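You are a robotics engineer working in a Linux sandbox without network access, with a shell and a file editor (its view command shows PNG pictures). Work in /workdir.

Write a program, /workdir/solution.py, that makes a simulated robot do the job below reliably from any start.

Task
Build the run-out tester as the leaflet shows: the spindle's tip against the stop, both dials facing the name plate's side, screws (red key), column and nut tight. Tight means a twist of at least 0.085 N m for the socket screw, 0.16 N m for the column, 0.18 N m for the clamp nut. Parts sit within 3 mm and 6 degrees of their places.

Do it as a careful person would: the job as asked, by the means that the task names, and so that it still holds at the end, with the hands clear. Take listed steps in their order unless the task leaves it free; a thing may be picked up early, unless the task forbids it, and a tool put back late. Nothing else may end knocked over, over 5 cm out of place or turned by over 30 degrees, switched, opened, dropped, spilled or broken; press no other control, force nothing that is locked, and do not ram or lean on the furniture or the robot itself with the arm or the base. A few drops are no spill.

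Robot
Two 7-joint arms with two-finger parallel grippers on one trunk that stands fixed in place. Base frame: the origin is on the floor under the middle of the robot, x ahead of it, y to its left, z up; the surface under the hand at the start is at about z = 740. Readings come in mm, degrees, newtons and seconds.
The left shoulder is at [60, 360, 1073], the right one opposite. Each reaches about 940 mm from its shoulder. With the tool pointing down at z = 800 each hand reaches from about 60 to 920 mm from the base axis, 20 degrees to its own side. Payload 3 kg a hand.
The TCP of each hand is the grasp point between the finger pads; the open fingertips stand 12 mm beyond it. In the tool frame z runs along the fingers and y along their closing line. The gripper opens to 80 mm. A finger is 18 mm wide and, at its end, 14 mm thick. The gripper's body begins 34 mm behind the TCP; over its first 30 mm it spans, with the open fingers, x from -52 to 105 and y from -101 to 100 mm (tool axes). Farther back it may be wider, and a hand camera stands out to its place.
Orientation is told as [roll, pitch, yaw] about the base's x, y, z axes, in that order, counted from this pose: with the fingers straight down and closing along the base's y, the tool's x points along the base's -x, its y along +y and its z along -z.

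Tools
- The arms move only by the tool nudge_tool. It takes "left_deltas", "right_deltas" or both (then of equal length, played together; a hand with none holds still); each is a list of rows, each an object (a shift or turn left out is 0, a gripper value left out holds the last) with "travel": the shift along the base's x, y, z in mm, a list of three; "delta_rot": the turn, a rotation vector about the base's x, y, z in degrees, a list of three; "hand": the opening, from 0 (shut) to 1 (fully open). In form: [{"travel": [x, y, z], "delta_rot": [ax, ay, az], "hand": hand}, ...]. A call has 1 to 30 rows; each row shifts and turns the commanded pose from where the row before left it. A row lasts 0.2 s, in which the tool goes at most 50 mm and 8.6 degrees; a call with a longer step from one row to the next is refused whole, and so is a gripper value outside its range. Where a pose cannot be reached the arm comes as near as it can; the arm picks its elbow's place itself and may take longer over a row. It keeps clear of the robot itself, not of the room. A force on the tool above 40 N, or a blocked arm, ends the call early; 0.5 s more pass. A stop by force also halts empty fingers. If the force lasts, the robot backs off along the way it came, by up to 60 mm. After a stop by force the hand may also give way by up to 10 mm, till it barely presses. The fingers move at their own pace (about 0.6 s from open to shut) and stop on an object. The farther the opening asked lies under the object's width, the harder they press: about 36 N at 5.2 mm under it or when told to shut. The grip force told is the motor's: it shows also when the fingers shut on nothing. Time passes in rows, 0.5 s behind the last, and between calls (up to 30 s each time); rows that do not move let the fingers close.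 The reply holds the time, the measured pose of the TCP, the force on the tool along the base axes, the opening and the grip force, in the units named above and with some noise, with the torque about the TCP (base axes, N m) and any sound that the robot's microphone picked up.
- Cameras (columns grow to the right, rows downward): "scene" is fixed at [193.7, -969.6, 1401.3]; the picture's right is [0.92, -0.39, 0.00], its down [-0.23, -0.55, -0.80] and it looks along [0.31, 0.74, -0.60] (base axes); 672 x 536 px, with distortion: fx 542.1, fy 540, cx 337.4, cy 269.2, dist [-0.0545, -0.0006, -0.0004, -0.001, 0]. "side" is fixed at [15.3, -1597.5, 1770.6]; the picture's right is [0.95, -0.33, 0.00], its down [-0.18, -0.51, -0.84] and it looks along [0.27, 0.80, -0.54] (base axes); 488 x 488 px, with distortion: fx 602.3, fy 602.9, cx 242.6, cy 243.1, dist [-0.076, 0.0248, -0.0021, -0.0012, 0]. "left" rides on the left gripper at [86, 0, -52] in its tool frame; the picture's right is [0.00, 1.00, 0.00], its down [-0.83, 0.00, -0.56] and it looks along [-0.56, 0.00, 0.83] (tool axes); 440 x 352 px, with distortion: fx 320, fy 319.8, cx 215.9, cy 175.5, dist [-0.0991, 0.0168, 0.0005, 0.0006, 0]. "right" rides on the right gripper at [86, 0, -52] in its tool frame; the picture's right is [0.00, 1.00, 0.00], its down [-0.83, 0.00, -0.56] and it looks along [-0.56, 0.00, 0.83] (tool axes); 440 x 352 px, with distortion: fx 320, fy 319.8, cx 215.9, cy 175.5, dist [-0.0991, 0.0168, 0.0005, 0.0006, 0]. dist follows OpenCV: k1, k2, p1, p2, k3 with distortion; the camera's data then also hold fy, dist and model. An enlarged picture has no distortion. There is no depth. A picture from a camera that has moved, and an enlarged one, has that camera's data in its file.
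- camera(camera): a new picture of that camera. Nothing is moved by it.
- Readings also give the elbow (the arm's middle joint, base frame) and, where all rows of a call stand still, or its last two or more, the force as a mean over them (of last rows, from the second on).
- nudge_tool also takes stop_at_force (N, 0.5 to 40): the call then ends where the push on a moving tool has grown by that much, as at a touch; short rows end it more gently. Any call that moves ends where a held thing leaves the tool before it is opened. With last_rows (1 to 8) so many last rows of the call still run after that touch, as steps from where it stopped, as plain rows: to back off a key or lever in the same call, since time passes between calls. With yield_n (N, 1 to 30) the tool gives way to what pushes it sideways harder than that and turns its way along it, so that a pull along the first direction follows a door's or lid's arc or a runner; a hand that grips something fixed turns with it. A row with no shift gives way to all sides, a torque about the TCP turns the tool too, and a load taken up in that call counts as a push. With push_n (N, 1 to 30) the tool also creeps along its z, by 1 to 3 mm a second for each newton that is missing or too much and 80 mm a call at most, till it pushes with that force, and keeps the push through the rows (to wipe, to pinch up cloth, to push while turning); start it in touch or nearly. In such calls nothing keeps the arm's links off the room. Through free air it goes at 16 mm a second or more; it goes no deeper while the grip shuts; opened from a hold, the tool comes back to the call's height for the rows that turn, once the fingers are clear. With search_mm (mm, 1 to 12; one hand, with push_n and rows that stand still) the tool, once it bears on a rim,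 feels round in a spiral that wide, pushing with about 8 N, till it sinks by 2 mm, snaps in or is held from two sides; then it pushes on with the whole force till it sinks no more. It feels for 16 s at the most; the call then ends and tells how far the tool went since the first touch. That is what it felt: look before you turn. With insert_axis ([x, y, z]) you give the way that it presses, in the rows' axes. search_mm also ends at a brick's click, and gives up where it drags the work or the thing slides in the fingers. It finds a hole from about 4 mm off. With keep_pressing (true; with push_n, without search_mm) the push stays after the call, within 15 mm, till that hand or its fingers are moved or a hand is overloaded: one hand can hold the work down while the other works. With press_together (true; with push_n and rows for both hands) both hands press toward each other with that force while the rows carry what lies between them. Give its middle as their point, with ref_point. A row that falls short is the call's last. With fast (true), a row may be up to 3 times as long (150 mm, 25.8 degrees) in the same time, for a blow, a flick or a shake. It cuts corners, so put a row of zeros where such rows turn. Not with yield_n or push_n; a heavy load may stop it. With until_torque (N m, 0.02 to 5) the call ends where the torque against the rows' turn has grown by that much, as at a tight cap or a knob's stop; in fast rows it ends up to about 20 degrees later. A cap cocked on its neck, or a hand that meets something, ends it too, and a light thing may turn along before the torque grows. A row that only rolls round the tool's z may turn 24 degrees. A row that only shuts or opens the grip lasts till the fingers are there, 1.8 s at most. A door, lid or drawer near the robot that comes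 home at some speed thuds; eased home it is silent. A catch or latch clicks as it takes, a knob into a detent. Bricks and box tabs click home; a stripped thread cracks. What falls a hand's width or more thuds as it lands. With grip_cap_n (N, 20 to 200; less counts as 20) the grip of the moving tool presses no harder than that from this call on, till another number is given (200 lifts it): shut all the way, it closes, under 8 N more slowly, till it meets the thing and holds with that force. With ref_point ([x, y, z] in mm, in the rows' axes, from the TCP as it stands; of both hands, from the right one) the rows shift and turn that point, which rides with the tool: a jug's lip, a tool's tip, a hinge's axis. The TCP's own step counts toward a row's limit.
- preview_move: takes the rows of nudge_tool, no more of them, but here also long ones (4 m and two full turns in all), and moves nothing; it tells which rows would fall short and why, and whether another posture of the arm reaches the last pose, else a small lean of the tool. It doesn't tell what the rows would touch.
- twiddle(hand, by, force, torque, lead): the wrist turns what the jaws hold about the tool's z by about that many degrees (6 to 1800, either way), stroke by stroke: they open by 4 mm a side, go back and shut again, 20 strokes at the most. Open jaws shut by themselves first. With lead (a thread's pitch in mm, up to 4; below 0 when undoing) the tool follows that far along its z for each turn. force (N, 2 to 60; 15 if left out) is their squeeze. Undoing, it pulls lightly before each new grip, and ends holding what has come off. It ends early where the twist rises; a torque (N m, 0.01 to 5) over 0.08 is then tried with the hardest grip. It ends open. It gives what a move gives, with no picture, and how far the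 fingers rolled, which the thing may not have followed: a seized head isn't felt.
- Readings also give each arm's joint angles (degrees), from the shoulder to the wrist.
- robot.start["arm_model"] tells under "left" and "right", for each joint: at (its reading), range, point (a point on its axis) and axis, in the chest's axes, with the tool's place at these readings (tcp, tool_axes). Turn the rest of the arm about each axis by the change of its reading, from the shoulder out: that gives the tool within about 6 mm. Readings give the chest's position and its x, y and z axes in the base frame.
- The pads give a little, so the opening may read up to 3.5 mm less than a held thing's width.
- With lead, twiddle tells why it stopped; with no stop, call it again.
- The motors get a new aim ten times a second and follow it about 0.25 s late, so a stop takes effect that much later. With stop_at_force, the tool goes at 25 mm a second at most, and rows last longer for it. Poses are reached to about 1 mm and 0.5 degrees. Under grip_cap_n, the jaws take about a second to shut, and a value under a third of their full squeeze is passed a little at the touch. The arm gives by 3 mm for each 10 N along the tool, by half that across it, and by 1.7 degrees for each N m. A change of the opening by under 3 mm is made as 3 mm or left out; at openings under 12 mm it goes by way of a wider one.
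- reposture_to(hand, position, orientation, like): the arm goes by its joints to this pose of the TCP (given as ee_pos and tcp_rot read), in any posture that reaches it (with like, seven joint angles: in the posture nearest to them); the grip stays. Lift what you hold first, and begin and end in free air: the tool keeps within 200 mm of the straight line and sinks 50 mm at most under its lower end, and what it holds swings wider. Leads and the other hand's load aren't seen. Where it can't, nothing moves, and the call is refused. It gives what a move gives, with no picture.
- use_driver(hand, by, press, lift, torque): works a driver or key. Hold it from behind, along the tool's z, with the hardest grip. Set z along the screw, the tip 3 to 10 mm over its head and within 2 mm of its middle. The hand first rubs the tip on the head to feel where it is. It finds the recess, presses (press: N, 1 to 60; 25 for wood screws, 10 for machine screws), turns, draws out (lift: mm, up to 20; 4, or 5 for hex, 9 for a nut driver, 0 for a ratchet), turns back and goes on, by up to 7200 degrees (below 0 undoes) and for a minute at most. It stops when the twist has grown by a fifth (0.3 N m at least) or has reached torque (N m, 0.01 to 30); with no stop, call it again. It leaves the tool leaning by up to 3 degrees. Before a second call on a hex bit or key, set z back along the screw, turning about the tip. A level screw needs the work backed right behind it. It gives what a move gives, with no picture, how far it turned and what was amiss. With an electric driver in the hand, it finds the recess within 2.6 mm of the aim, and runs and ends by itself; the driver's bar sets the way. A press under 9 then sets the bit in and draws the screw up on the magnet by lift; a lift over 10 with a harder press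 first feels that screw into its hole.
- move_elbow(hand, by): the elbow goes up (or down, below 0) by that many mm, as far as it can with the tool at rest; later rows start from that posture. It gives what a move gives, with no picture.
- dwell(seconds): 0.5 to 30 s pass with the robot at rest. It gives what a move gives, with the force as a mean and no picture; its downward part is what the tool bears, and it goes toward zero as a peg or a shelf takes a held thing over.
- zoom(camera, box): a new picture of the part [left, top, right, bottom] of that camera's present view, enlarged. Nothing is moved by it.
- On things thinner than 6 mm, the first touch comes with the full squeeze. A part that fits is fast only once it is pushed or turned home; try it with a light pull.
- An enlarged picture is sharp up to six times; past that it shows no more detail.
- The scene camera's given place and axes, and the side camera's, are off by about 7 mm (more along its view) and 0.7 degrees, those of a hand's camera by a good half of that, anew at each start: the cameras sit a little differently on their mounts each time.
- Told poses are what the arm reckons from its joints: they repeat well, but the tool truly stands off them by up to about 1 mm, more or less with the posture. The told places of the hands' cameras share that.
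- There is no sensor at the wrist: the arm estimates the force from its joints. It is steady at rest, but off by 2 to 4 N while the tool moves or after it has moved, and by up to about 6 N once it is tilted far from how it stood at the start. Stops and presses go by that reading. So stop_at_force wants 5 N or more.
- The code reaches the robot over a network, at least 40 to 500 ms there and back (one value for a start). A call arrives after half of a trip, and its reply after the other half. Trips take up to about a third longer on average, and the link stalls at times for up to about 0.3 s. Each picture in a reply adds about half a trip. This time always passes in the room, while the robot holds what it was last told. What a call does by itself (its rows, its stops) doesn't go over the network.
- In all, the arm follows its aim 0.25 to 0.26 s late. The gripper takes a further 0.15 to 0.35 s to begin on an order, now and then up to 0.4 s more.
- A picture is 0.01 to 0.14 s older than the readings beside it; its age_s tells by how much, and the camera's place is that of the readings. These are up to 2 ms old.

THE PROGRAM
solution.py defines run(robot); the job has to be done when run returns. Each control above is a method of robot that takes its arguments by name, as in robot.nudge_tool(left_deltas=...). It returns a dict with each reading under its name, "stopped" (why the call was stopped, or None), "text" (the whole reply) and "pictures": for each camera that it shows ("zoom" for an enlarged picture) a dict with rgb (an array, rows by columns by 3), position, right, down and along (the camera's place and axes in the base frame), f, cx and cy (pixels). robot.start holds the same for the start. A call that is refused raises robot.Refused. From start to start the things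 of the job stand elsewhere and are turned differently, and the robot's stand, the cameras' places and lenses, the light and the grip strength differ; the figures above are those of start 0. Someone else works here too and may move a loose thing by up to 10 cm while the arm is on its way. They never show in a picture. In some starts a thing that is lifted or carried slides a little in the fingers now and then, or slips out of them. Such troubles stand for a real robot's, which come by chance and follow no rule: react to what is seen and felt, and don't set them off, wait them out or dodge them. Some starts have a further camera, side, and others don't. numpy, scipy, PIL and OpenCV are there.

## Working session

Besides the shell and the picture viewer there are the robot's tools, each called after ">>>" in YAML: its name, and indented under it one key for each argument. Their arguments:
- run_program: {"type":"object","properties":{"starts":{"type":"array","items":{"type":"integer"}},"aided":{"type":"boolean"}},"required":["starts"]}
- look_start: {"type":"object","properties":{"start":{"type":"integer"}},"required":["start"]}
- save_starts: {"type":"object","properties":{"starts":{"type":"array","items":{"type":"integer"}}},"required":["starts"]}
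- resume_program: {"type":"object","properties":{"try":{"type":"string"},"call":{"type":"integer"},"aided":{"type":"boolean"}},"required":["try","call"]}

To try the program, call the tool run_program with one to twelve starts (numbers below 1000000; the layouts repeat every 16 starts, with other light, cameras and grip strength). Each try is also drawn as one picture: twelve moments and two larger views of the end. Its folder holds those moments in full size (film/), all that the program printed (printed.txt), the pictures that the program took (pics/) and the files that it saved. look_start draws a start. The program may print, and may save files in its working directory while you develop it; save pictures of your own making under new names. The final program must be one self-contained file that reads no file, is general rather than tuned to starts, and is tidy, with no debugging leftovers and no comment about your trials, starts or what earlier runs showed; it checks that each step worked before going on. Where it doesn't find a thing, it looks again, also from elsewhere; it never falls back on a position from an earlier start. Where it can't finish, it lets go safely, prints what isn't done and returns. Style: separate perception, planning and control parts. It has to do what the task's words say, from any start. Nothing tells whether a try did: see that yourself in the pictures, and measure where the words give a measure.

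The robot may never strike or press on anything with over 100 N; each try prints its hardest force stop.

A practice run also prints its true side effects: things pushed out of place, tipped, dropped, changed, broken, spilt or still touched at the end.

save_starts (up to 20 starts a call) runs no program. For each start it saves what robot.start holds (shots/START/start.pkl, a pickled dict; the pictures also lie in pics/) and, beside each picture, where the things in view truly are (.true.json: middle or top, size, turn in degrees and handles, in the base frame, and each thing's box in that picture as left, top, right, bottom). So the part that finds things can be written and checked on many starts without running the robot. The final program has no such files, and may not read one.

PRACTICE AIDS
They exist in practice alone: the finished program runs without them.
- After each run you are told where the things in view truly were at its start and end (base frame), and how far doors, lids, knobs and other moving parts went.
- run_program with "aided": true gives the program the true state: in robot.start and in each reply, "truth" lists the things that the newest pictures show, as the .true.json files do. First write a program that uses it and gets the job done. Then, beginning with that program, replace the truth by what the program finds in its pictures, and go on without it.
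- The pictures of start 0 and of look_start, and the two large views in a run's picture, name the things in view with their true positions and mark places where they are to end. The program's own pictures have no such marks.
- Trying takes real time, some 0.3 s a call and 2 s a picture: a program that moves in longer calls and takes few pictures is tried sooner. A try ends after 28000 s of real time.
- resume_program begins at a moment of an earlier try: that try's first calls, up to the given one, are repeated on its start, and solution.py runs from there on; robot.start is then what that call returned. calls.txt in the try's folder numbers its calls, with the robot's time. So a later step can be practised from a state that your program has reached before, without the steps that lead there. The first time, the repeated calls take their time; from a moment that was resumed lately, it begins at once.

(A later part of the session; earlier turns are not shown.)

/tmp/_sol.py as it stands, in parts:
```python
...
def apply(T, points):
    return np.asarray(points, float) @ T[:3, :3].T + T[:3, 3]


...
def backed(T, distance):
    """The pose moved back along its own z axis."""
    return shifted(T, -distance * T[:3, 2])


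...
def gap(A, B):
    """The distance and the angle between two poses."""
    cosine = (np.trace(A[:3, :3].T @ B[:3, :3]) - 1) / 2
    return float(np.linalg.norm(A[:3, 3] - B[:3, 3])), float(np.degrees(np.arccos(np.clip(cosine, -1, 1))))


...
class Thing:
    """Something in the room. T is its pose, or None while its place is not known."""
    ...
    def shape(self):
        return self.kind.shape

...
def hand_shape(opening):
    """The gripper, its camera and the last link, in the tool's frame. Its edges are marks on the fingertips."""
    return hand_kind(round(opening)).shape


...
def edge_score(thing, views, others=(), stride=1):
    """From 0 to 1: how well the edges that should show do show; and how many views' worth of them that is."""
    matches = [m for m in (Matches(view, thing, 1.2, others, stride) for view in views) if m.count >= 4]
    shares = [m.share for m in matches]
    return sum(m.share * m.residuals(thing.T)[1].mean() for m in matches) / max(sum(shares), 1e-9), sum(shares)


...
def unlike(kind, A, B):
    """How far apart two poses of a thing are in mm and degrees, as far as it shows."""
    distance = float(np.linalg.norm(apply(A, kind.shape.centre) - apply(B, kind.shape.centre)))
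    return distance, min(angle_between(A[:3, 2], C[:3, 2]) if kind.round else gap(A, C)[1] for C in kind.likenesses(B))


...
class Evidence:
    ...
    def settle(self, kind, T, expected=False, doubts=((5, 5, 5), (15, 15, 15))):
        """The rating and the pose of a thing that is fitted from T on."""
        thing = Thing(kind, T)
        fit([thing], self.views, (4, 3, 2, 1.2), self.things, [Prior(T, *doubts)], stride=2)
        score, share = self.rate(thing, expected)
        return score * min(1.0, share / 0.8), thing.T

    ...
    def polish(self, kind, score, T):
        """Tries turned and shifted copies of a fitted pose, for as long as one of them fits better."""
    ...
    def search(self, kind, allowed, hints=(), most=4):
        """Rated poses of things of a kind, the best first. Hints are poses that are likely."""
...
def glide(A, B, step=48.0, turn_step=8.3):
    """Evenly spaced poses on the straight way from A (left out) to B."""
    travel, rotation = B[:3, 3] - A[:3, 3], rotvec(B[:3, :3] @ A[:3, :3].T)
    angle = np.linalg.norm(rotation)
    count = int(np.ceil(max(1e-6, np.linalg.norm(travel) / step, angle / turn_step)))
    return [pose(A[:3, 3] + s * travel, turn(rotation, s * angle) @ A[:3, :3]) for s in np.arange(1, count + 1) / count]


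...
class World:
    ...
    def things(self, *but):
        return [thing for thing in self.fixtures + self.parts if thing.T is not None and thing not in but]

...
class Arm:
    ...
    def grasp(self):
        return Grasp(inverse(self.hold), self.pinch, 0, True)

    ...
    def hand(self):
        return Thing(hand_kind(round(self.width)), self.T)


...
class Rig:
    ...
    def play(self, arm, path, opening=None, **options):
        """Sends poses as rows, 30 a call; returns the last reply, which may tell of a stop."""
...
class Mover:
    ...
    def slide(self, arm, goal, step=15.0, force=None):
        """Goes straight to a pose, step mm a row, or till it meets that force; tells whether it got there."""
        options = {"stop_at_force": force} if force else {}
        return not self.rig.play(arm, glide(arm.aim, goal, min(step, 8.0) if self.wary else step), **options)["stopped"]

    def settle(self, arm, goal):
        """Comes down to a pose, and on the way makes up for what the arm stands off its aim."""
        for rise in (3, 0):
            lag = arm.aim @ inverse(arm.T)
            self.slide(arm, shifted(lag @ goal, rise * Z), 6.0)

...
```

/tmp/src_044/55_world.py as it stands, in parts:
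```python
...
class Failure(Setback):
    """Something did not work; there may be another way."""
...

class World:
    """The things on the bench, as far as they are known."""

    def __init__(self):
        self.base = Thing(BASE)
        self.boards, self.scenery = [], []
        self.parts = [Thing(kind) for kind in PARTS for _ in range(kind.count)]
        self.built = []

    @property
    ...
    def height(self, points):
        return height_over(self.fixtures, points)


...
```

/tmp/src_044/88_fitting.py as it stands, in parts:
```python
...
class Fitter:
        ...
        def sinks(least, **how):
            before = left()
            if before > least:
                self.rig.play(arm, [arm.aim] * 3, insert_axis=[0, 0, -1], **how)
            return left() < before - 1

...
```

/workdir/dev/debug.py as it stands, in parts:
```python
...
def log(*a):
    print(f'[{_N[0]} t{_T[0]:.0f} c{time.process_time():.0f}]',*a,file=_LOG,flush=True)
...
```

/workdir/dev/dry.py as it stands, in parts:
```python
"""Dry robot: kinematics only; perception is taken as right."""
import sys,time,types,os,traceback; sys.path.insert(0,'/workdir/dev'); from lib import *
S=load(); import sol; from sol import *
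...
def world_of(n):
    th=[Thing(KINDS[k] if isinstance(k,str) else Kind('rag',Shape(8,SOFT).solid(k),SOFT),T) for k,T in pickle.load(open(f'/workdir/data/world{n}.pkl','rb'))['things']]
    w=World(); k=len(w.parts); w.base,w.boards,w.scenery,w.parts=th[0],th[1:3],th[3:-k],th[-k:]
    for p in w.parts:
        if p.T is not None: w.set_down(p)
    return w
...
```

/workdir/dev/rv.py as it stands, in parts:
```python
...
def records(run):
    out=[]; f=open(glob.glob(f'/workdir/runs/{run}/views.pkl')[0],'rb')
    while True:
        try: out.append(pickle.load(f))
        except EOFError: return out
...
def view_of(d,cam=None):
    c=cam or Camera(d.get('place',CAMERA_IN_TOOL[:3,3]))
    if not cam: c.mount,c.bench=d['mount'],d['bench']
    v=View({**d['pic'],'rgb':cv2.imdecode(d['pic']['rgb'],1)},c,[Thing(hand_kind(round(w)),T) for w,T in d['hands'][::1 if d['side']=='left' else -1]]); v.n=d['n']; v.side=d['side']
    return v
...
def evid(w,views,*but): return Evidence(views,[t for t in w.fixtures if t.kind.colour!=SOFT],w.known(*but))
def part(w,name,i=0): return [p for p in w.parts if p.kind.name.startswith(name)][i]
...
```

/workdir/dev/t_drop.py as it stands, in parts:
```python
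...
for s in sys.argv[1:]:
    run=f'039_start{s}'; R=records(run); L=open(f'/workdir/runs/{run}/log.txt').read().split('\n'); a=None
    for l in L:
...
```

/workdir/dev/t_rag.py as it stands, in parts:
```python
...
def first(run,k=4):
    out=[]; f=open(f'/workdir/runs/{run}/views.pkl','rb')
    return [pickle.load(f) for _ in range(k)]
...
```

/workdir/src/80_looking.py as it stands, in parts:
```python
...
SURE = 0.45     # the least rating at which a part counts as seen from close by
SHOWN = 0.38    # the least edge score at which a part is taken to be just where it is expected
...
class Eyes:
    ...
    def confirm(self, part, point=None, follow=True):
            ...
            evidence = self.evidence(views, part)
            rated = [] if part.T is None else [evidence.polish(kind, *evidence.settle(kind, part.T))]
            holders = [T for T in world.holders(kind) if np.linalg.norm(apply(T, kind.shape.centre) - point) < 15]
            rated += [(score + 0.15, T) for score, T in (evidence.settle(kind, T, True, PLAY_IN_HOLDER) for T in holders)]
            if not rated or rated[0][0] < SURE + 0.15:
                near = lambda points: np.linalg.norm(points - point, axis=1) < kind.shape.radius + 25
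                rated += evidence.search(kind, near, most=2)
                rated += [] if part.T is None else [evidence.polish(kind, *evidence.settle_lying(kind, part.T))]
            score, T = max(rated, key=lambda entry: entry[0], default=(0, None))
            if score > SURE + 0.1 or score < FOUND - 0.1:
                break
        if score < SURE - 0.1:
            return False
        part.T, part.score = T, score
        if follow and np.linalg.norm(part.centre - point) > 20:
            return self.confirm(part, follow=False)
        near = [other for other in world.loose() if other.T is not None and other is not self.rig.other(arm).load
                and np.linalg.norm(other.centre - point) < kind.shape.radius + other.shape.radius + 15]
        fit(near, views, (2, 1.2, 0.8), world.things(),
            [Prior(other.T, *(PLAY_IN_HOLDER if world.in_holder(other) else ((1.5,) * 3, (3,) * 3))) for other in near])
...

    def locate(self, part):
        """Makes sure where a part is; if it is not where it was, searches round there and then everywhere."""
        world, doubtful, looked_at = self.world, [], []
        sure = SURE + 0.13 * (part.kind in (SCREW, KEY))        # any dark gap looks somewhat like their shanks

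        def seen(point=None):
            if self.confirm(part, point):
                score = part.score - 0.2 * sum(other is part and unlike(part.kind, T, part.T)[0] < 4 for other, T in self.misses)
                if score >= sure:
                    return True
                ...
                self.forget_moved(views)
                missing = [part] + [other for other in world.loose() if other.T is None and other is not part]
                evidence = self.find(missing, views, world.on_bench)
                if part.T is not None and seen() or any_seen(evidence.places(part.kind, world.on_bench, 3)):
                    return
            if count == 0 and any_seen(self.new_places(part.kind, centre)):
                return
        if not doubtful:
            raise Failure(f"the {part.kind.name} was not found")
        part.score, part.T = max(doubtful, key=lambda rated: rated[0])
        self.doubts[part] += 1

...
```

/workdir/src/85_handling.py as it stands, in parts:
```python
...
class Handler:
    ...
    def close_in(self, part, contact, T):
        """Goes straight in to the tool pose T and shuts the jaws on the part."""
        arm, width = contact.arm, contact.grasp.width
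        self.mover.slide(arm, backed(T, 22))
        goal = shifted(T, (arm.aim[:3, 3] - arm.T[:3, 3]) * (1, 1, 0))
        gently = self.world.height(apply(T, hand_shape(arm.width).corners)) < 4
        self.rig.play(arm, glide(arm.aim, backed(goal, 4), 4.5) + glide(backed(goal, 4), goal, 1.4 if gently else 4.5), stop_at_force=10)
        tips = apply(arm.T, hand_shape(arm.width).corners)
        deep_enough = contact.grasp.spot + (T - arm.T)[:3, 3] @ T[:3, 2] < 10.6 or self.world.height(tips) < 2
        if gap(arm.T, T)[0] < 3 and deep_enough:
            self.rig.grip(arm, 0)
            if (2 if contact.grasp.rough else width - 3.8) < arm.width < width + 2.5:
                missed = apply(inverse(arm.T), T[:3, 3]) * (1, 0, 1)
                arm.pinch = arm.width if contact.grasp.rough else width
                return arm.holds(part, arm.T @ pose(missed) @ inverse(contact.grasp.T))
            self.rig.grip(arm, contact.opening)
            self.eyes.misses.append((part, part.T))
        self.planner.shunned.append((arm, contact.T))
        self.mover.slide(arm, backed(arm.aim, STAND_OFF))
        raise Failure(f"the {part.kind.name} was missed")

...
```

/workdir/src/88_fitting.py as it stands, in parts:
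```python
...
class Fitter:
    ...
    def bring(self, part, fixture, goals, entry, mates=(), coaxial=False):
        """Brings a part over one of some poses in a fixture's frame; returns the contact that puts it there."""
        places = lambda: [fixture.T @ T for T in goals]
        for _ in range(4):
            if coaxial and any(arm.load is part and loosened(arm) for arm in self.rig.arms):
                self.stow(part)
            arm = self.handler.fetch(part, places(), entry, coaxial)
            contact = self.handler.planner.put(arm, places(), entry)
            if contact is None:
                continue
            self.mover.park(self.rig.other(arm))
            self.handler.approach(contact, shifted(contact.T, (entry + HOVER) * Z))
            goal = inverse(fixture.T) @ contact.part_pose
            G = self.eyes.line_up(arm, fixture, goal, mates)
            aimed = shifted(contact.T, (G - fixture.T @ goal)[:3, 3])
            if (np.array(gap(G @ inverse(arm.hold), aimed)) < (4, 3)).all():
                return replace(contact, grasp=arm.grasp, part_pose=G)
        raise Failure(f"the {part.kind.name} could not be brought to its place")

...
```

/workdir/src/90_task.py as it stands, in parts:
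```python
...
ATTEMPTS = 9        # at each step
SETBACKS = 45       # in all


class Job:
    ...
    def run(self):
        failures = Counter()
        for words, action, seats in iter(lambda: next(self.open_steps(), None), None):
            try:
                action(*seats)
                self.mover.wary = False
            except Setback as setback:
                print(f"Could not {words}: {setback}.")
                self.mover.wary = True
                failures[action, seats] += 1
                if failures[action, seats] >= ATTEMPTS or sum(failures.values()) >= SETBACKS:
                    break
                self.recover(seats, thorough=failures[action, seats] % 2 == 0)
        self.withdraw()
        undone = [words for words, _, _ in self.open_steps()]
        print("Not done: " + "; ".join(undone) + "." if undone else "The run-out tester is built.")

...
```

```bash
cd /workdir; cat src/75_motion.py src/70_control.py
```

```text
# ======================================================================================
# Control: moves through the room
# ======================================================================================

BERTH = 14.0        # the room that a travelling hand keeps round itself
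CRUISE_Z = 812.0    # it stays above this height, and so above any lying part that has not been seen
LEVELS = (0, 830, 865, 900, 935, 970, 1020, 1070)      # the heights at which it may swing across


def swing_stops(poses):
    """The numbers of the poses that a swing is sent to: the robot takes it in one go only if it is fairly straight."""
    points = np.array(poses)[:, :3, 3]
    stray = np.linalg.norm(points - np.linspace(points[0], points[-1], len(points)), axis=1).max()
    sink = points[[0, -1], 2].min() - points[:, 2].min()
    return [len(poses) - 1] if stray < 170 and sink < 35 else [len(poses) // 2, len(poses) - 1]


class Mover:
    """Takes the hands from pose to pose without touching anything."""

    def __init__(self, rig, world):
        self.rig, self.world = rig, world
        self.wary = False       # after a setback things may not be where they are thought to be, and the hands go slowly

    def room(self, arm, *but):
        """The room that everything but its own load leaves an arm."""
        other = self.rig.other(arm)
        things = [thing for thing in self.world.things(arm.load, *but) if thing.kind.colour != SOFT]
        return Room(things + self.world.unseen() + [other.hand], other.chain.links(other.joints))

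    @staticmethod
    def clearance(room, arm, T):
        free = room.around(hand_shape(arm.width), T, BERTH)
        return min(free, room.around(arm.load.shape, T @ arm.hold, BERTH)) if arm.load else free

    def outsets(self, arm, room):
        """Poses and postures to set out from: the arm's own, and then those a clear step to the side."""
        yield arm.aim, arm.joints
        free = min(self.clearance(room, arm, arm.aim) - 1, 3.0)
        for length, yaw in itertools.product((45, 90), range(0, 360, 45)):
            path = glide(arm.aim, shifted(arm.aim, length * (turn(Z, yaw) @ X + 0.3 * Z)), 8)
            q = arm.chain.trace(arm.joints, path[::-3][::-1])
            if q is not None and all(self.clearance(room, arm, T) >= free for T in path):
                yield path[-1], q

    def routes(self, arm, room, outset, joints, goal, like):
        """Clear routes, the lowest first: the poses that lead up, and the postures and poses of the swing from there."""
        chain = arm.chain
        link_room = min(room.around_links(chain.links(joints)) - 1, 0)
        ends = [(T, min(self.clearance(room, arm, T) - 1, 3.0)) for T in (outset, goal)]
        corners = np.vstack([hand_shape(arm.width).corners] + ([apply(arm.hold, arm.load.shape.corners)] if arm.load else []))

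        def clear(T):
            away = [np.linalg.norm(T[:2, 3] - end[:2, 3]) + gap(T, end)[1] for end, _ in ends]
            needed = min([BERTH] + [free + 0.25 * distance for distance, (_, free) in zip(away, ends)])
            return (min(away) < 40 or apply(T, corners)[:, 2].min() > CRUISE_Z) and self.clearance(room, arm, T) >= needed

        def way_up(T, q, free, level):
            """The pose and the posture at a level over an end. A load is lifted away from the bench's edge."""
            ways = [Z + 0.7 * X] if arm.load and T is outset and self.world.near_edge(T[:3, 3]) else []
            outward = unit((T[:3, 3] - chain.shoulder) * (1, 1, 0))
            for way in ways + [Z, Z + 0.6 * outward] + [Z - 1.5 * T[:3, 2]] * int(T[2, 2] < 0.2):
                path = glide(T, shifted(T, way * max(level - T[2, 3], 0) / way[2]), 16)
                top = chain.trace(q, [T] + path[::-3][::-1])
                if top is not None and all(self.clearance(room, arm, P) >= free for P in path):
                    return path[-1], top
            return None

        for level in LEVELS:
            if level and level < min(outset[2, 3], goal[2, 3]) + 10:
                continue
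            tops = [way_up(T, q, free, level) for (T, free), q in zip(ends, (joints, like))]
            if all(tops):
                (start, first), (end, last) = tops
                postures = np.linspace(first, last, 2 + int(np.max(np.abs(last - first) / (1.5, 1.5, 2, 2, 5, 5, 7))))
                poses = chain.forward(postures)[0]
                if all(map(clear, poses)) and all(room.around_links(chain.links(q)) > link_room for q in postures[::-4]):
                    yield (outset, start), postures, [*poses[:-1], end]

    def travel(self, arm, goal, like=None, then=None):
        """Goes to a pose, in a posture much like the one given; makes sure that the pose then is in reach from there."""
        room = self.room(arm)
        if room.around_links(arm.chain.links(arm.joints)) < 0:
            self.straighten(arm)
        like = room.posture(arm.chain, goal) if like is None else like
        if like is None:
            raise Failure("a pose is out of reach")
        outsets = itertools.islice(self.outsets(arm, room), 9)
        route = next((route for outset in outsets for route in self.routes(arm, room, *outset, goal, like)), None)
        if route is None:
            raise Failure("no clear way was found")
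        way_up, postures, poses = route
        for T in way_up:
            self.go_straight(arm, T)
        for first, stop in itertools.pairwise([0] + swing_stops(poses)):
            try:
                self.rig.swing(arm, poses[stop], postures[stop])
            except Refusal:
                self.follow(arm, poses[first + 1:stop + 1])
        self.go_straight(arm, goal)
        if then is not None and not self.rig.allows(arm, glide(arm.aim, then)):
            raise Failure("the last stretch is out of reach")

    def follow(self, arm, poses):
        """Goes through some poses in straight stretches."""
        path = [T for A, B in itertools.pairwise([arm.aim, *poses]) for T in glide(A, B, 12.0 if self.wary else 40.0)]
        if self.rig.play(arm, path)["stopped"] or gap(arm.T, poses[-1])[0] > 6:
            raise Failure(f"the {arm.side} arm did not arrive")

    def go_straight(self, arm, goal):
        if max(gap(arm.aim, goal)) > 0.5:
            self.follow(arm, [goal])

    def slide(self, arm, goal, step=15.0, force=None):
        """Goes straight to a pose, step mm a row, or till it meets that force; tells whether it got there."""
        options = {"stop_at_force": force} if force else {}
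        return not self.rig.play(arm, glide(arm.aim, goal, min(step, 8.0) if self.wary else step), **options)["stopped"]

    def settle(self, arm, goal):
        """Comes down to a pose, and on the way makes up for what the arm stands off its aim."""
        for rise in (3, 0):
            lag = arm.aim @ inverse(arm.T)
            self.slide(arm, shifted(lag @ goal, rise * Z), 6.0)

    def straighten(self, arm):
        """Brings an elbow back up that has drifted to the side, as it does in long turns of the tool."""
        if abs(arm.joints[2]) > 30:
            self.rig.work("move_elbow", arm, by=150)

    def rise(self, arm):
        """Lifts the hand straight up till it and its load are clear of everything."""
        room = self.room(arm)
        heights = [z for z in range(20, 160, 10) if self.clearance(room, arm, shifted(arm.aim, z * Z)) > 10]
        return self.slide(arm, shifted(arm.aim, (heights[0] if heights else 60) * Z), 12.0)

    def get_clear(self, arm):
        """Lifts a hand out from among the things, if it is there."""
        if self.clearance(self.room(arm), arm, arm.T) < 4:
            arm.aim = arm.T
            self.rise(arm)

    def park(self, arm):
        """Takes an arm up and out of the other's way; where the other hems it in, that goes first."""
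        try:
            self.retire(arm)
        except Failure:
            self.retire(self.rig.other(arm))
            self.retire(arm)

    def retire(self, arm):
        """A hand that holds something waits low over the board on its side if it can, so that nothing falls far."""
        for x, yaw in itertools.product((540, 460), (0, 60, -60)) if arm.load else ():
            with contextlib.suppress(Failure):
                y = np.clip(max(arm.sign * board.centre[1] for board in self.world.boards) + 120, 420, 500)
                low = pose((x, y * arm.sign, 940), turn(Z, yaw) @ aligning(arm.T[:3, 2], -Z) @ arm.T[:3, :3])
                return self.travel(arm, low) if gap(arm.T, low)[0] > 110 else None
        posture = np.array([-20, -45, 0, 130, 0, 95, np.clip(arm.joints[6], -135, 45)])
        if np.abs(arm.joints - posture)[:6].max() > 15:
            self.travel(arm, arm.chain.forward(posture[None])[0][0], posture)
# ======================================================================================
# Control: the two arms
# ======================================================================================

SIDES = ("left", "right")


class Arm:
    """One arm: its last readings, the pose that it was last told, and the part that it holds."""

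    def __init__(self, side, start):
        self.side, self.sign = side, 1 if side == "left" else -1
        chest = pose(start["chest position"], np.array(start["chest axes"], float).T)
        self.chain = Chain(start["arm_model"][side], chest)
        self.load = self.hold = self.first_hold = self.pinch = None
        self.read(start)
        self.aim = self.T
        self.camera = Camera(apply(inverse(self.T), start["pictures"][side]["position"]))

    def read(self, reply):
        get = lambda name: np.array(reply[f"{self.side}_{name}"], float)
        self.T = pose(get("ee_pos"), Rotation.from_euler("xyz", get("tcp_rot"), degrees=True).as_matrix() @ DOWN)
        self.joints, self.force, self.torque = get("joint angles"), get("contact_force"), get("wrist_torque")
        self.width = float(get("grip_width"))
        if self.load:
            self.load.T = self.T @ self.hold

    def holds(self, part, T=None, anew=True):
        """Notes which part the hand holds, if any, and where that is; anew unless it is the same hold, better seen."""
        self.load = part
        if part:
            part.T, self.hold = T, inverse(self.T) @ T
            self.first_hold = self.hold if anew else self.first_hold

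    @property
    def grasp(self):
        return Grasp(inverse(self.hold), self.pinch, 0, True)

    @property
    def hand(self):
        return Thing(hand_kind(round(self.width)), self.T)


def rows_of(poses):
    """The rows that lead through poses. The robot takes shifts in tenths of a millimetre."""
    travels = np.diff([(T[:3, 3] - poses[0][:3, 3]).round(1) for T in poses], axis=0).round(1)
    return [{"travel": travel.tolist(), "delta_rot": rotvec(b[:3, :3] @ a[:3, :3].T).round(4).tolist()}
            for travel, a, b in zip(travels, poses, poses[1:])]


class Rig:
    """The robot's controls, with the arms' state kept up to date."""

    def __init__(self, robot):
        self.robot = robot
        self.arms = [Arm(side, robot.start) for side in SIDES]

    def other(self, arm):
        return self.arms[arm is self.arms[0]]

    def call(self, tool, **arguments):
        try:
            reply = getattr(self.robot, tool)(**arguments)
        except self.robot.Refused as refusal:
            raise Refusal(f"{tool} was refused: {refusal}") from refusal
        if "left_ee_pos" in reply:
            for arm in self.arms:
                arm.read(reply)
        return reply

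    def work(self, tool, arm, **arguments):
        """Calls a control that moves an arm by itself."""
        reply = self.call(tool, hand=arm.side, **arguments)
        arm.aim = arm.T
        self.check_holds(reply)
        return reply

    def check_holds(self, reply):
        """Raises Slip if a hand's jaws have shut past its part. They open again, and the part is taken to be below."""
        if "left the tool" in (reply["stopped"] or ""):
            self.call("dwell", seconds=1.0)
        for arm in self.arms:
            part = arm.load
            if part and arm.width < max(min(arm.pinch - 4.5, 0.5 * arm.pinch), 1.5):
                arm.holds(None)
                part.T = shifted(part.T, (BOARD_Z - apply(part.T, part.shape.corners)[:, 2].min()) * Z)
                self.grip(arm, max(arm.pinch, 12))
                raise Slip(f"the {part.kind.name} has slipped out")

    def swing(self, arm, T, posture):
        """Turns the joints evenly to a pose, and to the posture there that is nearest to the one given."""
        angles = Rotation.from_matrix(T[:3, :3] @ DOWN).as_euler("xyz", degrees=True)
        reply = self.work("reposture_to", arm, position=T[:3, 3].tolist(), orientation=angles.tolist(), like=posture.tolist())
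        if reply["stopped"] or gap(arm.T, T)[0] > 6:
            raise Failure(f"the {arm.side} arm did not arrive ({reply['stopped']})")
        arm.aim = T

    def play(self, arm, path, opening=None, **options):
        """Sends poses as rows, 30 a call; returns the last reply, which may tell of a stop."""
        for first in range(0, len(path), 30):
            poses = [arm.aim] + path[first:first + 30]
            rows = rows_of(poses)
            if opening is not None:
                rows[0]["hand"] = float(np.clip(opening / FULL_OPENING, 0, 1))
            arm.aim = poses[-1]
            reply = self.call("nudge_tool", **{arm.side + "_deltas": rows}, **options)
            astray = opening is None and (np.array(gap(arm.aim, arm.T)) > (2.5, 1.2)).any() and np.linalg.norm(arm.force) < 6
            if "on the row's line" in reply["text"]:
                arm.aim = min((T for a, b in zip(poses, poses[1:]) for T in [a] + glide(a, b, step=0.2, turn_step=0.5)),
                              key=lambda T: sum(gap(T, arm.T)))
            elif reply["stopped"] or astray or "push_n" in options:
                arm.aim = arm.T
            self.check_holds(reply)
            if reply["stopped"]:
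                break
        return reply

    def grip(self, arm, opening):
        return self.play(arm, [arm.aim], opening)

    def allows(self, arm, path):
        """Whether the robot itself finds a path in reach."""
        poses = [arm.aim] + path[::-1][::len(path) // 30 + 1][::-1]
        return "every row is in reach" in self.call("preview_move", **{arm.side + "_deltas": rows_of(poses)})["text"]
```

```bash
cd /workdir; grep -H "confirm .* False [0-9.]* None \[" runs/04[1-4]*/log.txt runs/038*/log.txt | wc -l; cat > /tmp/t3.py <<'E'
import sys,re; sys.path.insert(0,'/workdir/dev'); from rv import *
import os
for run in sys.argv[1:]:
    lines=[l for l in open(f'/workdir/runs/{run}/log.txt') if re.search(r'confirm .* False [0-9.-]* None \[',l)]
    if not lines or not os.path.exists(f'/workdir/runs/{run}/views.pkl'): continue
    R=records(run)
    for l in lines[:6]:
        n=int(re.findall(r'\d+',l)[0]); name=re.search(r'confirm (.*) False',l)[1]; pos=np.array(eval(re.search(r'None (\[.*?\])',l)[1]))
        ds=[d for d in R if n-5<=d['n']<=n and not np.any(d['pic']['dist'])]
        w=world_of(ds[-1]); views=[view_of(d) for d in ds]
        ps=[p for p in w.parts if p.kind.name==name and p.T is not None]
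        if not ps: continue
        p=min(ps,key=lambda p:np.linalg.norm(p.centre-pos)); k=p.kind
        ev=evid(w,views,p)
        s,T=ev.polish(k,*ev.settle(k,p.T)); e,sh=edge_score(Thing(k,T),views,w.things(p))
        print(run[:3],run[9:],n,name,len(views),f'rate {s:.2f} edge {e:.2f} share {sh:.1f} off',np.round(unlike(k,T,p.T)),flush=True)
E
ls runs | grep "^04[1-4]\|^038" | xargs -P 4 -n 4 timeout 500 python /tmp/t3.py | sort -k1,2 | cut -c1-100
```

```text
70
038 84 1180 dial 2 rate -0.32 edge 0.02 share 2.0 off [ 4. 29.]
038 84 184 socket screw 2 rate -0.76 edge 0.01 share 2.0 off [3. 6.]
038 85 1215 dial 2 rate -0.85 edge 0.05 share 1.0 off [  7. 156.]
038 85 237 socket screw 2 rate -0.78 edge 0.00 share 2.0 off [2. 3.]
038 85 695 sleeve 2 rate -0.70 edge 0.02 share 2.0 off [ 4. 36.]
038 85 875 clamp nut 3 rate 0.25 edge 0.48 share 3.0 off [1. 3.]
038 85 92 vee block 2 rate 0.13 edge 0.47 share 0.3 off [ 10. 180.]
038 85 931 clamp nut 2 rate -0.60 edge 0.00 share 2.0 off [ 1. 76.]
038 86 1517 spindle 3 rate 0.83 edge 0.55 share 3.0 off [8. 6.]
038 86 1659 spindle 2 rate -0.68 edge 0.07 share 2.0 off [2. 2.]
038 86 1727 spindle 3 rate 0.37 edge 0.28 share 2.1 off [ 89. 162.]
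038 86 1794 spindle 2 rate -0.03 edge 0.24 share 1.7 off [73. 18.]
038 86 581 column 2 rate -0.74 edge 0.03 share 2.0 off [2. 3.]
038 86 592 column 2 rate 0.02 edge 0.12 share 2.0 off [  6. 178.]
038 91 342 key 3 rate -0.27 edge 0.18 share 1.4 off [ 90. 179.]
038 91 510 key 2 rate -0.47 edge 0.10 share 2.0 off [0. 1.]
038 93 120 socket screw 3 rate 0.32 edge 0.27 share 2.8 off [ 4. 32.]
038 93 133 socket screw 3 rate 0.27 edge 0.23 share 2.8 off [5. 6.]
038 93 190 socket screw 3 rate 0.28 edge 0.31 share 3.0 off [2. 2.]
038 93 201 socket screw 2 rate -0.11 edge 0.16 share 2.0 off [  4. 160.]
038 93 241 socket screw 3 rate 0.25 edge 0.27 share 3.0 off [0. 4.]
038 93 332 socket screw 3 rate 0.23 edge 0.24 share 2.8 off [ 8. 15.]
041 101 453 spindle 3 rate 0.51 edge 0.33 share 2.9 off [  1. 178.]
041 101 506 spindle 3 rate 0.14 edge 0.23 share 3.0 off [ 30. 180.]
041 101 552 spindle 3 rate -0.37 edge 0.07 share 3.0 off [2. 5.]
041 101 662 spindle 3 rate 0.19 edge 0.27 share 3.0 off [32.  0.]
041 101 729 spindle 3 rate -0.34 edge 0.12 share 3.0 off [3. 2.]
041 101 774 spindle 3 rate 0.20 edge 0.30 share 2.8 off [15.  2.]
041 111 161 socket screw 2 rate -0.59 edge 0.00 share 2.0 off [ 8. 55.]
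041 111 237 socket screw 3 rate -0.32 edge 0.19 share 2.0 off [ 7. 56.]
041 111 432 key 2 rate -0.59 edge 0.02 share 2.0 off [ 6. 22.]
041 111 920 sleeve 3 rate -0.64 edge 0.11 share 3.0 off [10.  6.]
041 98 414 key 2 rate -0.83 edge 0.02 share 2.0 off [ 6. 52.]
041 99 349 key 2 rate -0.54 edge 0.06 share 2.0 off [ 2. 18.]
042 103 1016 key 2 rate -0.53 edge 0.08 share 2.0 off [ 5. 35.]
042 103 177 socket screw 3 rate -0.70 edge 0.00 share 2.0 off [  7. 100.]
042 103 653 key 2 rate -0.45 edge 0.10 share 2.0 off [43. 59.]
042 103 766 key 3 rate -0.82 edge 0.01 share 2.0 off [  1. 179.]
042 108 1178 dial 2 rate -0.59 edge 0.07 share 2.0 off [ 19. 149.]
042 108 1300 dial 2 rate -0.45 edge 0.07 share 2.0 off [ 3. 71.]
042 113 176 socket screw 3 rate -0.74 edge 0.00 share 3.0 off [ 1. 26.]
044 118 765 clamp nut 3 rate -0.72 edge 0.02 share 3.0 off [ 3. 22.]
044 120 160 socket screw 2 rate -0.61 edge 0.00 share 2.0 off [ 4. 53.]
044 122 171 socket screw 2 rate -0.76 edge 0.00 share 2.0 off [ 1. 11.]
044 124 1113 dial 2 rate -0.64 edge 0.03 share 2.0 off [ 5. 76.]
044 133 1029 clamp nut 3 rate 0.06 edge 0.13 share 3.0 off [ 6. 27.]
044 133 1099 clamp nut 2 rate -0.71 edge 0.07 share 2.0 off [ 5. 10.]
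044 133 783 clamp nut 3 rate 0.23 edge 0.52 share 3.0 off [1. 2.]
044 133 796 clamp nut 3 rate 0.13 edge 0.48 share 3.0 off [1. 2.]
044 133 868 clamp nut 2 rate 0.19 edge 0.54 share 2.0 off [1. 2.]
044 133 917 clamp nut 2 rate 0.12 edge 0.51 share 2.0 off [1. 2.]
```

```bash
cd /workdir; for s in 115 122 127; do grep -n -B3 -A2 "40 N\|above\|too large\|limit" runs/044_start$s/log.txt | cut -c1-260 | head -16; echo; done
```

```text
209-[514 t838 c109] strokes right 97.5 None
210-[519 t842 c109] refit base 0.60 [-1.2  0.3 -0.2] [-0.06 -0.07 -0.  ]
211-[519 t842 c109] height 4.27 0.56
212:[524 t849 c109]     nudge_tool r 1 {} F [1.3, -0.2, -0.2] Tz -0.06 w 17.5 z 833.9 yaw -143 :: stopped in row 1 (right hand): the force on the tool passed its limit at 40 N (the readings are from after the stop); 
213-[526 t853 c109] stroke 10 0.26 98 False Tz -0.15 -0.13 F [-0.0, 1.0, -1.0] w 18.0
214-[530 t861 c109] stroke 10 0.26 98 False Tz -0.05 -0.04 F [2.0, -4.0, -0.0] w 17.8

248-[613 t908 c136] in_hand 0.54 [-0.5, -0.0, -0.6] [ 0.2  0.7 -0. ]
249-[618 t912 c136] in_hand 0.51 [-0.5, -0.2, 0.4] [-0.3  0.4  0. ]
250-[618 t912 c136] refit base 0.43 [ 0.1 -0.1  0.1] [ 0.04  0.22 -0.21]
251:[621 t916 c136]     nudge_tool l 6 {'stop_at_force': 8.0} F [0.8, 1.1, 0.0] Tz 0.13 w 17.6 z 834.3 yaw 169 :: stopped in row 6 (left hand): the force on the tool passed its limit at 40 N (the readings are from after the stop); 
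252-[621 t916 c136] lowered [-0.5  0.6  0.3] [ 0.1 -0.  -0. ] F [0.8 1.1 0. ]
253-[626 t923 c136] shows column True 0.43

33-[100 t184 c63]     nudge_tool l 5 {'stop_at_force': 6.0} F [1.7, 2.6, -0.1] Tz 0.29 w 14.1 z 783.7 yaw -126 :: stopped in row 4 (left hand): FORCE; 
34-[101 t188 c63]     nudge_tool l 19 {'push_n': 9, 'insert_axis': [0, 0, -1]} F [0.5, 4.0, 11.1] Tz 0.28 w 14.1 z 783.4 yaw -128 :: 
35-[102 t190 c63]     nudge_tool l 3 {'insert_axis': [0, 0, -1], 'push_n': 9} F [2.2, 2.7, 8.1] Tz 0.26 w 14.1 z 783.4 yaw -128 :: 
36:[103 t193 c63]     nudge_tool l 3 {'insert_axis': [0, 0, -1], 'push_n': 12, 'search_mm': 4} F [0.3, 2.0, 1.0] Tz 0.37 w 14.1 z 778.0 yaw -129 :: the left tool went since the first touch: [-0.6, 1.0, -5.3] | stopped in row 3 (left hand): the force on the too
37-[103 t193 c63] lowered [ 0.3 -0.1  0. ] [-0.7  0.8  0.1] F [0.3 2.  1. ]
38-[107 t197 c63] shows vee block True 0.65
--
236-[466 t772 c90] ===== finish socket screw 39min
237-[468 t774 c90] refit base 0.41 [0. 0. 0.] [0. 0. 0.]
238-[468 t774 c90] refit vee b 0.45 [0. 0. 0.] [0. 0. 0.]
239:[471 t779 c91] confirm key True 1.40 None [380.3, 158.2, 806.0] z[0.0, 0.0, 1.0] yaw-88
240-[471 t779 c91] plan key 0.6 l w15 o27 lean0 c0.6 G[0.0, 0.0, 102.0] | l w15 o27 lean0 c0.0 G[0.0, 0.0, 102.0]
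241-[475 t785 c91] sight 1.17 [-0.   0.2  0.9] 1.7
```

```bash
cd /workdir; cat > /tmp/e.py <<'E'
import sys; sys.path.insert(0,'/workdir/dev'); from edit import sub
sub('/workdir/src/80_looking.py',
("""            score, T = max(rated, key=lambda entry: entry[0], default=(0, None))
            if score > SURE + 0.1""","""            score, T = max(rated, key=lambda entry: entry[0], default=(0, None))
            if score < SURE and part.T is not None:
                score = max(score, self.outlined(part, T, views))
            if score > SURE + 0.1"""),
("""    def locate(self, part):
""","""    def outlined(self, part, T, views):
        \"\"\"The edge score of a pose at which a part was seen before, if that is plain: a face that glints loses its colour.\"\"\"
        edges, share = edge_score(Thing(part.kind, T), views, self.world.things(part))
        return edges if edges > SHOWN and share > 1.5 and (np.array(unlike(part.kind, T, part.T)) < (4, 8)).all() else -1.0

    def locate(self, part):
"""),
("""            raise Failure(f"the {part.kind.name} was not found")
        part.score""","""            raise Missing(f"the {part.kind.name} was not found")
        part.score"""))
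sub('/workdir/src/55_world.py',
("""class World:
""","""class Missing(Failure):
    \"\"\"A part is nowhere to be seen on the bench.\"\"\"


class World:
"""))
sub('/workdir/src/90_task.py',
("""SETBACKS = 45       # in all
""","""SETBACKS = 45       # in all
VAIN_SEARCH = 4     # for how many attempts a search of the whole bench counts
"""),
("""failures[action, seats] += 1""","""failures[action, seats] += VAIN_SEARCH if isinstance(setback, Missing) else 1"""))
sub('/workdir/src/88_fitting.py',
("""        for _ in range(4):
            if not (sinks(""","""        for _ in range(4 + int(entry / 8)):
            if not (sinks("""))
sub('/workdir/src/85_handling.py',
("""        self.rig.play(arm, glide(arm.aim, backed(goal, 4), 4.5) + glide(backed(goal, 4), goal, 1.4 if gently else 4.5), stop_at_force=10)
        tips = apply(arm.T, hand_shape(arm.width).corners)
        deep_enough = contact.grasp.spot + (T - arm.T)[:3, 3] @ T[:3, 2] < 10.6 or self.world.height(tips) < 2
        if gap(arm.T, T)[0] < 3 and deep_enough:
""","""        path = glide(arm.aim, backed(goal, 4), 4.5) + glide(backed(goal, 4), goal, 1.4 if gently else 4.5)
        short = lambda: (T - arm.T)[:3, 3] @ T[:3, 2]
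        deep_enough = lambda: contact.grasp.spot + short() < 10.6 or self.world.height(apply(arm.T, arm.hand.shape.corners)) < 2
        if not self.rig.play(arm, path, stop_at_force=10)["stopped"] and not deep_enough() and short() < 3:
            self.mover.slide(arm, backed(arm.aim, -short()), 0.7, 8.0)
        if gap(arm.T, T)[0] < 3 and deep_enough():
"""))
E
python /tmp/e.py; git diff --stat 2>/dev/null; diff -r /tmp/src_044 src | head -80; grep -n "def spot" -A6 src/60_grasps.py; grep -n "entry" src/25_leaflet.py | head; sed -n 40,78p src/25_leaflet.py
```

```text
diff -r /tmp/src_044/55_world.py src/55_world.py
20a21,24
> class Missing(Failure):
>     """A part is nowhere to be seen on the bench."""
> 
> 
diff -r /tmp/src_044/80_looking.py src/80_looking.py
210a211,212
>             if score < SURE and part.T is not None:
>                 score = max(score, self.outlined(part, T, views))
225a228,232
>     def outlined(self, part, T, views):
>         """The edge score of a pose at which a part was seen before, if that is plain: a face that glints loses its colour."""
>         edges, share = edge_score(Thing(part.kind, T), views, self.world.things(part))
>         return edges if edges > SHOWN and share > 1.5 and (np.array(unlike(part.kind, T, part.T)) < (4, 8)).all() else -1.0
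> 
270c277
<             raise Failure(f"the {part.kind.name} was not found")
---
>             raise Missing(f"the {part.kind.name} was not found")
diff -r /tmp/src_044/85_handling.py src/85_handling.py
91,94c91,96
<         self.rig.play(arm, glide(arm.aim, backed(goal, 4), 4.5) + glide(backed(goal, 4), goal, 1.4 if gently else 4.5), stop_at_force=10)
<         tips = apply(arm.T, hand_shape(arm.width).corners)
<         deep_enough = contact.grasp.spot + (T - arm.T)[:3, 3] @ T[:3, 2] < 10.6 or self.world.height(tips) < 2
<         if gap(arm.T, T)[0] < 3 and deep_enough:
---
>         path = glide(arm.aim, backed(goal, 4), 4.5) + glide(backed(goal, 4), goal, 1.4 if gently else 4.5)
>         short = lambda: (T - arm.T)[:3, 3] @ T[:3, 2]
>         deep_enough = lambda: contact.grasp.spot + short() < 10.6 or self.world.height(apply(arm.T, arm.hand.shape.corners)) < 2
>         if not self.rig.play(arm, path, stop_at_force=10)["stopped"] and not deep_enough() and short() < 3:
>             self.mover.slide(arm, backed(arm.aim, -short()), 0.7, 8.0)
>         if gap(arm.T, T)[0] < 3 and deep_enough():
diff -r /tmp/src_044/88_fitting.py src/88_fitting.py
61c61
<         for _ in range(4):
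---
>         for _ in range(4 + int(entry / 8)):
diff -r /tmp/src_044/90_task.py src/90_task.py
6a7
> VAIN_SEARCH = 4     # for how many attempts a search of the whole bench counts
59c60
<                 failures[action, seats] += 1
---
>                 failures[action, seats] += VAIN_SEARCH if isinstance(setback, Missing) else 1
26:    entry: how far it is let down after it could first touch; mates: the kinds of parts that guide it;
31:    entry: float
        return bool(self.thread and self.thread.width)

    @property
    def loose(self):
        """The part's pose before it is screwed in or pushed home."""
        return shifted(self.T, self.thread.length * Z if self.thread else 4.0 * X if self.kind is SPINDLE else 0)

    def poses(self):
        """The poses in which the part may be put in. The column's leave room for a first stroke beside the rod."""
        if self.kind is COLUMN:
            return [self.loose @ spin(Z, yaw) for yaw in (105, 120, 135, 285, 300, 315)]
        return same_poses(self.kind, self.loose)

    def rests(self, T):
        """The poses in which the part may stand once it has been let go of at T."""
        if self.thread:
            return [T] + [shifted(self.T, height * Z) for height in np.linspace(self.thread.length, 0, 4)]
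        return [T] if self.sag is None else [self.T @ self.sag, self.T]


# The kind of part that shuts another in.
CAPTOR = {VEE: SCREW, ROD: ARM, SPINDLE: DIAL, COLUMN: SLEEVE, SLEEVE: ARM, ARM: WASHER, WASHER: NUT}


def leaflet_steps():
    """The seats of each of the leaflet's steps, in its order."""
    on_column = lambda z: pose((*COLUMN_XY, z))
    return [
        [Seat(VEE, pose((x, VEE_Y, -POCKET_DEPTH)), POCKET_DEPTH) for x in POCKET_XS],
        [Seat(SCREW, pose((x, SCREW_Y, -11.6)), 9.4, (), Thread(6.0, 1.0, 0.085)) for x in POCKET_XS],
        [Seat(ROD, pose((*ROD_XY, -14)), 14), Seat(STOP, pose((*STOP_XY, -14)), 14)],
        [Seat(SPINDLE, pose((STOP_XY[0] + 6, VEE_Y, SPINDLE_Z), frame(X, Z)), 6)],
        [Seat(COLUMN, on_column(0), 6.2, (), Thread(6.3, 1.5, 0.16, 67.5, 18, 20))],
        [Seat(SLEEVE, on_column(12), 82, (COLUMN,))],
        [Seat(ARM, on_column(62), 32, (COLUMN, ROD), sag=pose(1.75 * Z, turn(X, 7.2)))],
        [Seat(WASHER, on_column(74), 20, (COLUMN,), sag=pose((0, 0.8, 3.1), turn(X, 5.2)))],
        [Seat(NUT, on_column(82), 4.7, (COLUMN,), Thread(7.3, 1.25, 0.18, 18, 32.4, 4))],
        [Seat(DIAL, pose((x, VEE_Y, 100)), 42, (ARM,)) for x in (-29, 17)],
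    ]
```

```bash
cd /workdir; sed -n 1,150p src/60_grasps.py; sed -n 503,505p runs/044_start118/calls.txt
```

```text
# ======================================================================================
# Planning: how a part is taken, handed over and put in
# ======================================================================================

STAND_OFF = 45.0            # the straight way into and out of a grasp
FINGER_GAPS = ((6.0, 0.0), (3.5, 0.5), (2.0, 1.3))      # between each open finger and the part, with its cost
PAD_SPOTS = ((0, 3, 0.0), (0, 6, 0.2), (0, 8, 0.6), (0, 9.5, 1.2), (4.5, 7.5, 1.0), (-4.5, 7.5, 1.0))
HAND_OVER_COST = 3.5
AWKWARD = 7.0               # the cost of laying a part aside above which rougher grasps are weighed too
LIFT = 2.0                  # a part that is laid down is planned that far over the floor, and then felt down
HOVER = 10.0                # how far a part hangs over the first touch while it is looked at


def along_axis(width, *stations):
    """Pinches across a round part, for (place on its axis, cost) pairs."""
    return [((0, 0, z), Y, width, cost) for z, cost in stations]


# Where a part can be pinched: (point, closing line, width, cost).
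PINCHES = {
    VEE: [((0, -2, 19), X, 14, 0), ((0, -26, 4.7), X, 14, 1.2), ((0, 0, 24), Y, 30, 0.4), ((0, -11.5, 5), Y, 53, 1.5),
          ((0, 10, 17), Z, 34, 1.2), ((0, -10, 17), Z, 34, 1.2), ((0, -28, 4.7), Z, 9.4, 1.5)],
    SCREW: along_axis(9.9, (19, 0), (20, 0.3)) + along_axis(5.7, (5, 0.2), (3, 0.4)) + [((0, 0, 11), Z, 22, 1.5)],
    KEY: [((0, 0, KEY_HANDLE - 6), Y, 15, 0)] + [((0, 0, 70), turn(Z, a) @ X, 5.2, 2 + abs(a) / 100) for a in (0, 60, -60)],
    ROD: along_axis(8, (86, 0), (70, 0.2), (50, 0.3)),
    STOP: along_axis(12, (41, 0), (28, 0.3)) + along_axis(8, (4, 1)),
    SPINDLE: along_axis(8, *((z, abs(z - 78) / 50) for z in range(36, 101, 8))) + along_axis(11.8, (127, 0.8)),
    COLUMN: along_axis(18, (62, 0), (66, 0.3), (70, 1), (48, 0.1), (35, 0), (24, 0)) + along_axis(28.6, (6, 1))
    + along_axis(7.6, (84, 2.5)),
    SLEEVE: along_axis(28, (42, 0), (45, 0.3), (25, 0), (11, 0.2)) + [((0, 0, 25), Z, 50, 1.2)],
    ARM: [((0, y, 6), X, 32, abs(y + 30) / 40) for y in (-48, -34, -17, 0)]
    + [((x, -70, 6), Y, 20, 1.5) for x in (-27, 27)] + [((0, y, 6), Z, 12, 1) for y in (-70, -48, -17)],
    WASHER: along_axis(28, (4, 0)) + [((8, 0, 4), Z, 8, 0.6)],
    NUT: along_axis(32.4, (12.5, 0), (15, 0.3)) + along_axis(20, (2.5, 1)) + [((0, 0, 10), Z, 20, 0.8)],
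    DIAL: [((0, 0, z), Y, 18.2, 0) for z in (2, 9)] + [((0, 0, 0), turn(Y, a) @ X, 41, 0.3 + abs(a) / 60) for a in (0, 25, -25, 50, -50)]
    + [((0, 0, -37), turn(Z, a) @ X, 8, 0.9) for a in range(0, 180, 15)],
}


@dataclass(eq=False)
class Grasp:
    """A way to hold a part: T is the tool's pose in the part's frame, spot how far out on the pads the part is.

    The grasps of a family differ only in the way of approach."""
    T: np.ndarray
    width: float
    cost: float
    rough: bool = False
    spot: float = 0.0
    family: tuple = ()

    @property
    def coaxial(self):
        return self.T[2, 2] < -0.9985 and np.hypot(*self.T[:2, 3]) < 2.5


@lru_cache(maxsize=None)
def grasps(kind):
    """The grasps that a kind's pinches allow, from all sides."""
    found = []
    for point, closing, width, cost in PINCHES[kind]:
        angles = range(0, 360, 15) if not kind.round or point[0] else (0,) if closing is Z else range(0, 181, 15)
        for angle, side in itertools.product(angles, (1, -1)):
            approach = turn(closing, angle) @ frame(closing, -Z)[:, 0]
            R = frame(approach, np.cross(side * closing, approach))
            found += [Grasp(pose(point - R @ (x, 0, z), R), width, cost + extra + 0.15 * (angle % 90 != 0),
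                            spot=z, family=(point, width, x, z)) for x, z, extra in PAD_SPOTS]
    return found


def rough_grasps(part, square, heights):
    """Grasps from above in which the part may turn as the jaws shut: good enough to lift it out of a corner.

    Their yaws count from square; the fingertips go down to these shares of the part's height."""
    found, skin, radius = [], apply(part.T, part.shape.skin), part.shape.radius
    bulk = apply(part.T, part.shape.spots[0].mean(0))
    offsets = np.arange(-radius - 3, radius + 4, 1.5 if radius < 15 else 6)
    for yaw, pitch, offset, height in itertools.product(range(0, 360, 15), (0, 15, -15, 30, -30), offsets, heights):
        R = tool_rotation(square + yaw, pitch)
        T = pose(part.centre + offset * unit(R[:, 0] * (1, 1, 0)), R)
        T[2, 3] += skin[:, 2].min() + 0.5 + height * np.ptp(skin[:, 2]) - apply(T, hand_shape(10).corners)[:, 2].min()
        between = apply(inverse(T), skin)
        between = between[(np.abs(between[:, 0]) < 9.5) & (between[:, 2] < 12.5)]
        inner = between[(np.abs(between[:, 0]) < 7.5) & (between[:, 2] < 9.5)]
        if len(inner) and np.ptp(inner[:, 0]) > 4 and np.ptp(between[:, 1]) < 62:
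            width = np.ptp(between[:, 1])
            wedge = np.clip(width - np.ptp(inner[:, 1]) - 1, 0, 4)
            T = T @ pose(Y * (between[:, 1].min() + between[:, 1].max()) / 2)
            lever = np.linalg.norm((T[:3, 3] - bulk)[:2])
            found.append(Grasp(inverse(part.T) @ T, np.ceil(width), 1 + (3 * lever + width) / radius + 2 * height + wedge, True))
    return found


@lru_cache(maxsize=None)
def way_is_free(kind, grasp, finger_gap):
    """Whether the open fingers get in and out past the part itself, and only the pads touch it when they shut."""
    skin, hand = apply(inverse(grasp.T), kind.shape.skin), hand_shape(grasp.width + 2 * finger_gap)
    return (grasp.rough or hand_shape(grasp.width + 2).distance(skin).min() > 0.3) and \
        all(hand.distance(skin + d * Z).min() > 0.6 * min(finger_gap, 3.5) for d in (0, 8, 18, 30, STAND_OFF))


def same_poses(kind, T, step=15):
    """The poses that a part cannot tell from T; those of a round part include the ones with a level y axis."""
    if not kind.round:
        return kind.likenesses(T)
    level = lambda P: pose(P[:3, 3], frame(P[:3, 2], Z if abs(P[2, 2]) < 0.99 else X))
    return [level(P) @ spin(Z, angle) for P in kind.likenesses(T) for angle in range(0, 360, step)]


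@dataclass(eq=False)
class Contact:
    """An arm's tool at a part, with the opening at which it comes or goes and its posture."""
    arm: object
    grasp: Grasp
    part_pose: np.ndarray
    opening: float
    posture: np.ndarray
    cost: float

    @property
    def T(self):
        return self.part_pose @ self.grasp.T


@dataclass
class Plan:
    """Take, give and receive (None without a hand-over), and put."""
    cost: float
    take: Contact
    put: Contact
    give: Contact = None
    receive: Contact = None


@dataclass
class Push:
    """An arm's shut fingers come in, and then go by run_up to the tool pose T."""
    cost: float
    arm: object
    posture: np.ndarray
    T: np.ndarray
    run_up: np.ndarray

    @property
    def start(self):
        return shifted(self.T, -self.run_up)


def touching(point, way, R):
    """The tool pose, turned as R, at which the shut fingertips push on a point along a way."""
503 777.9 s nudge_tool
504 779.7 s nudge_tool
505 781.0 s nudge_tool
```

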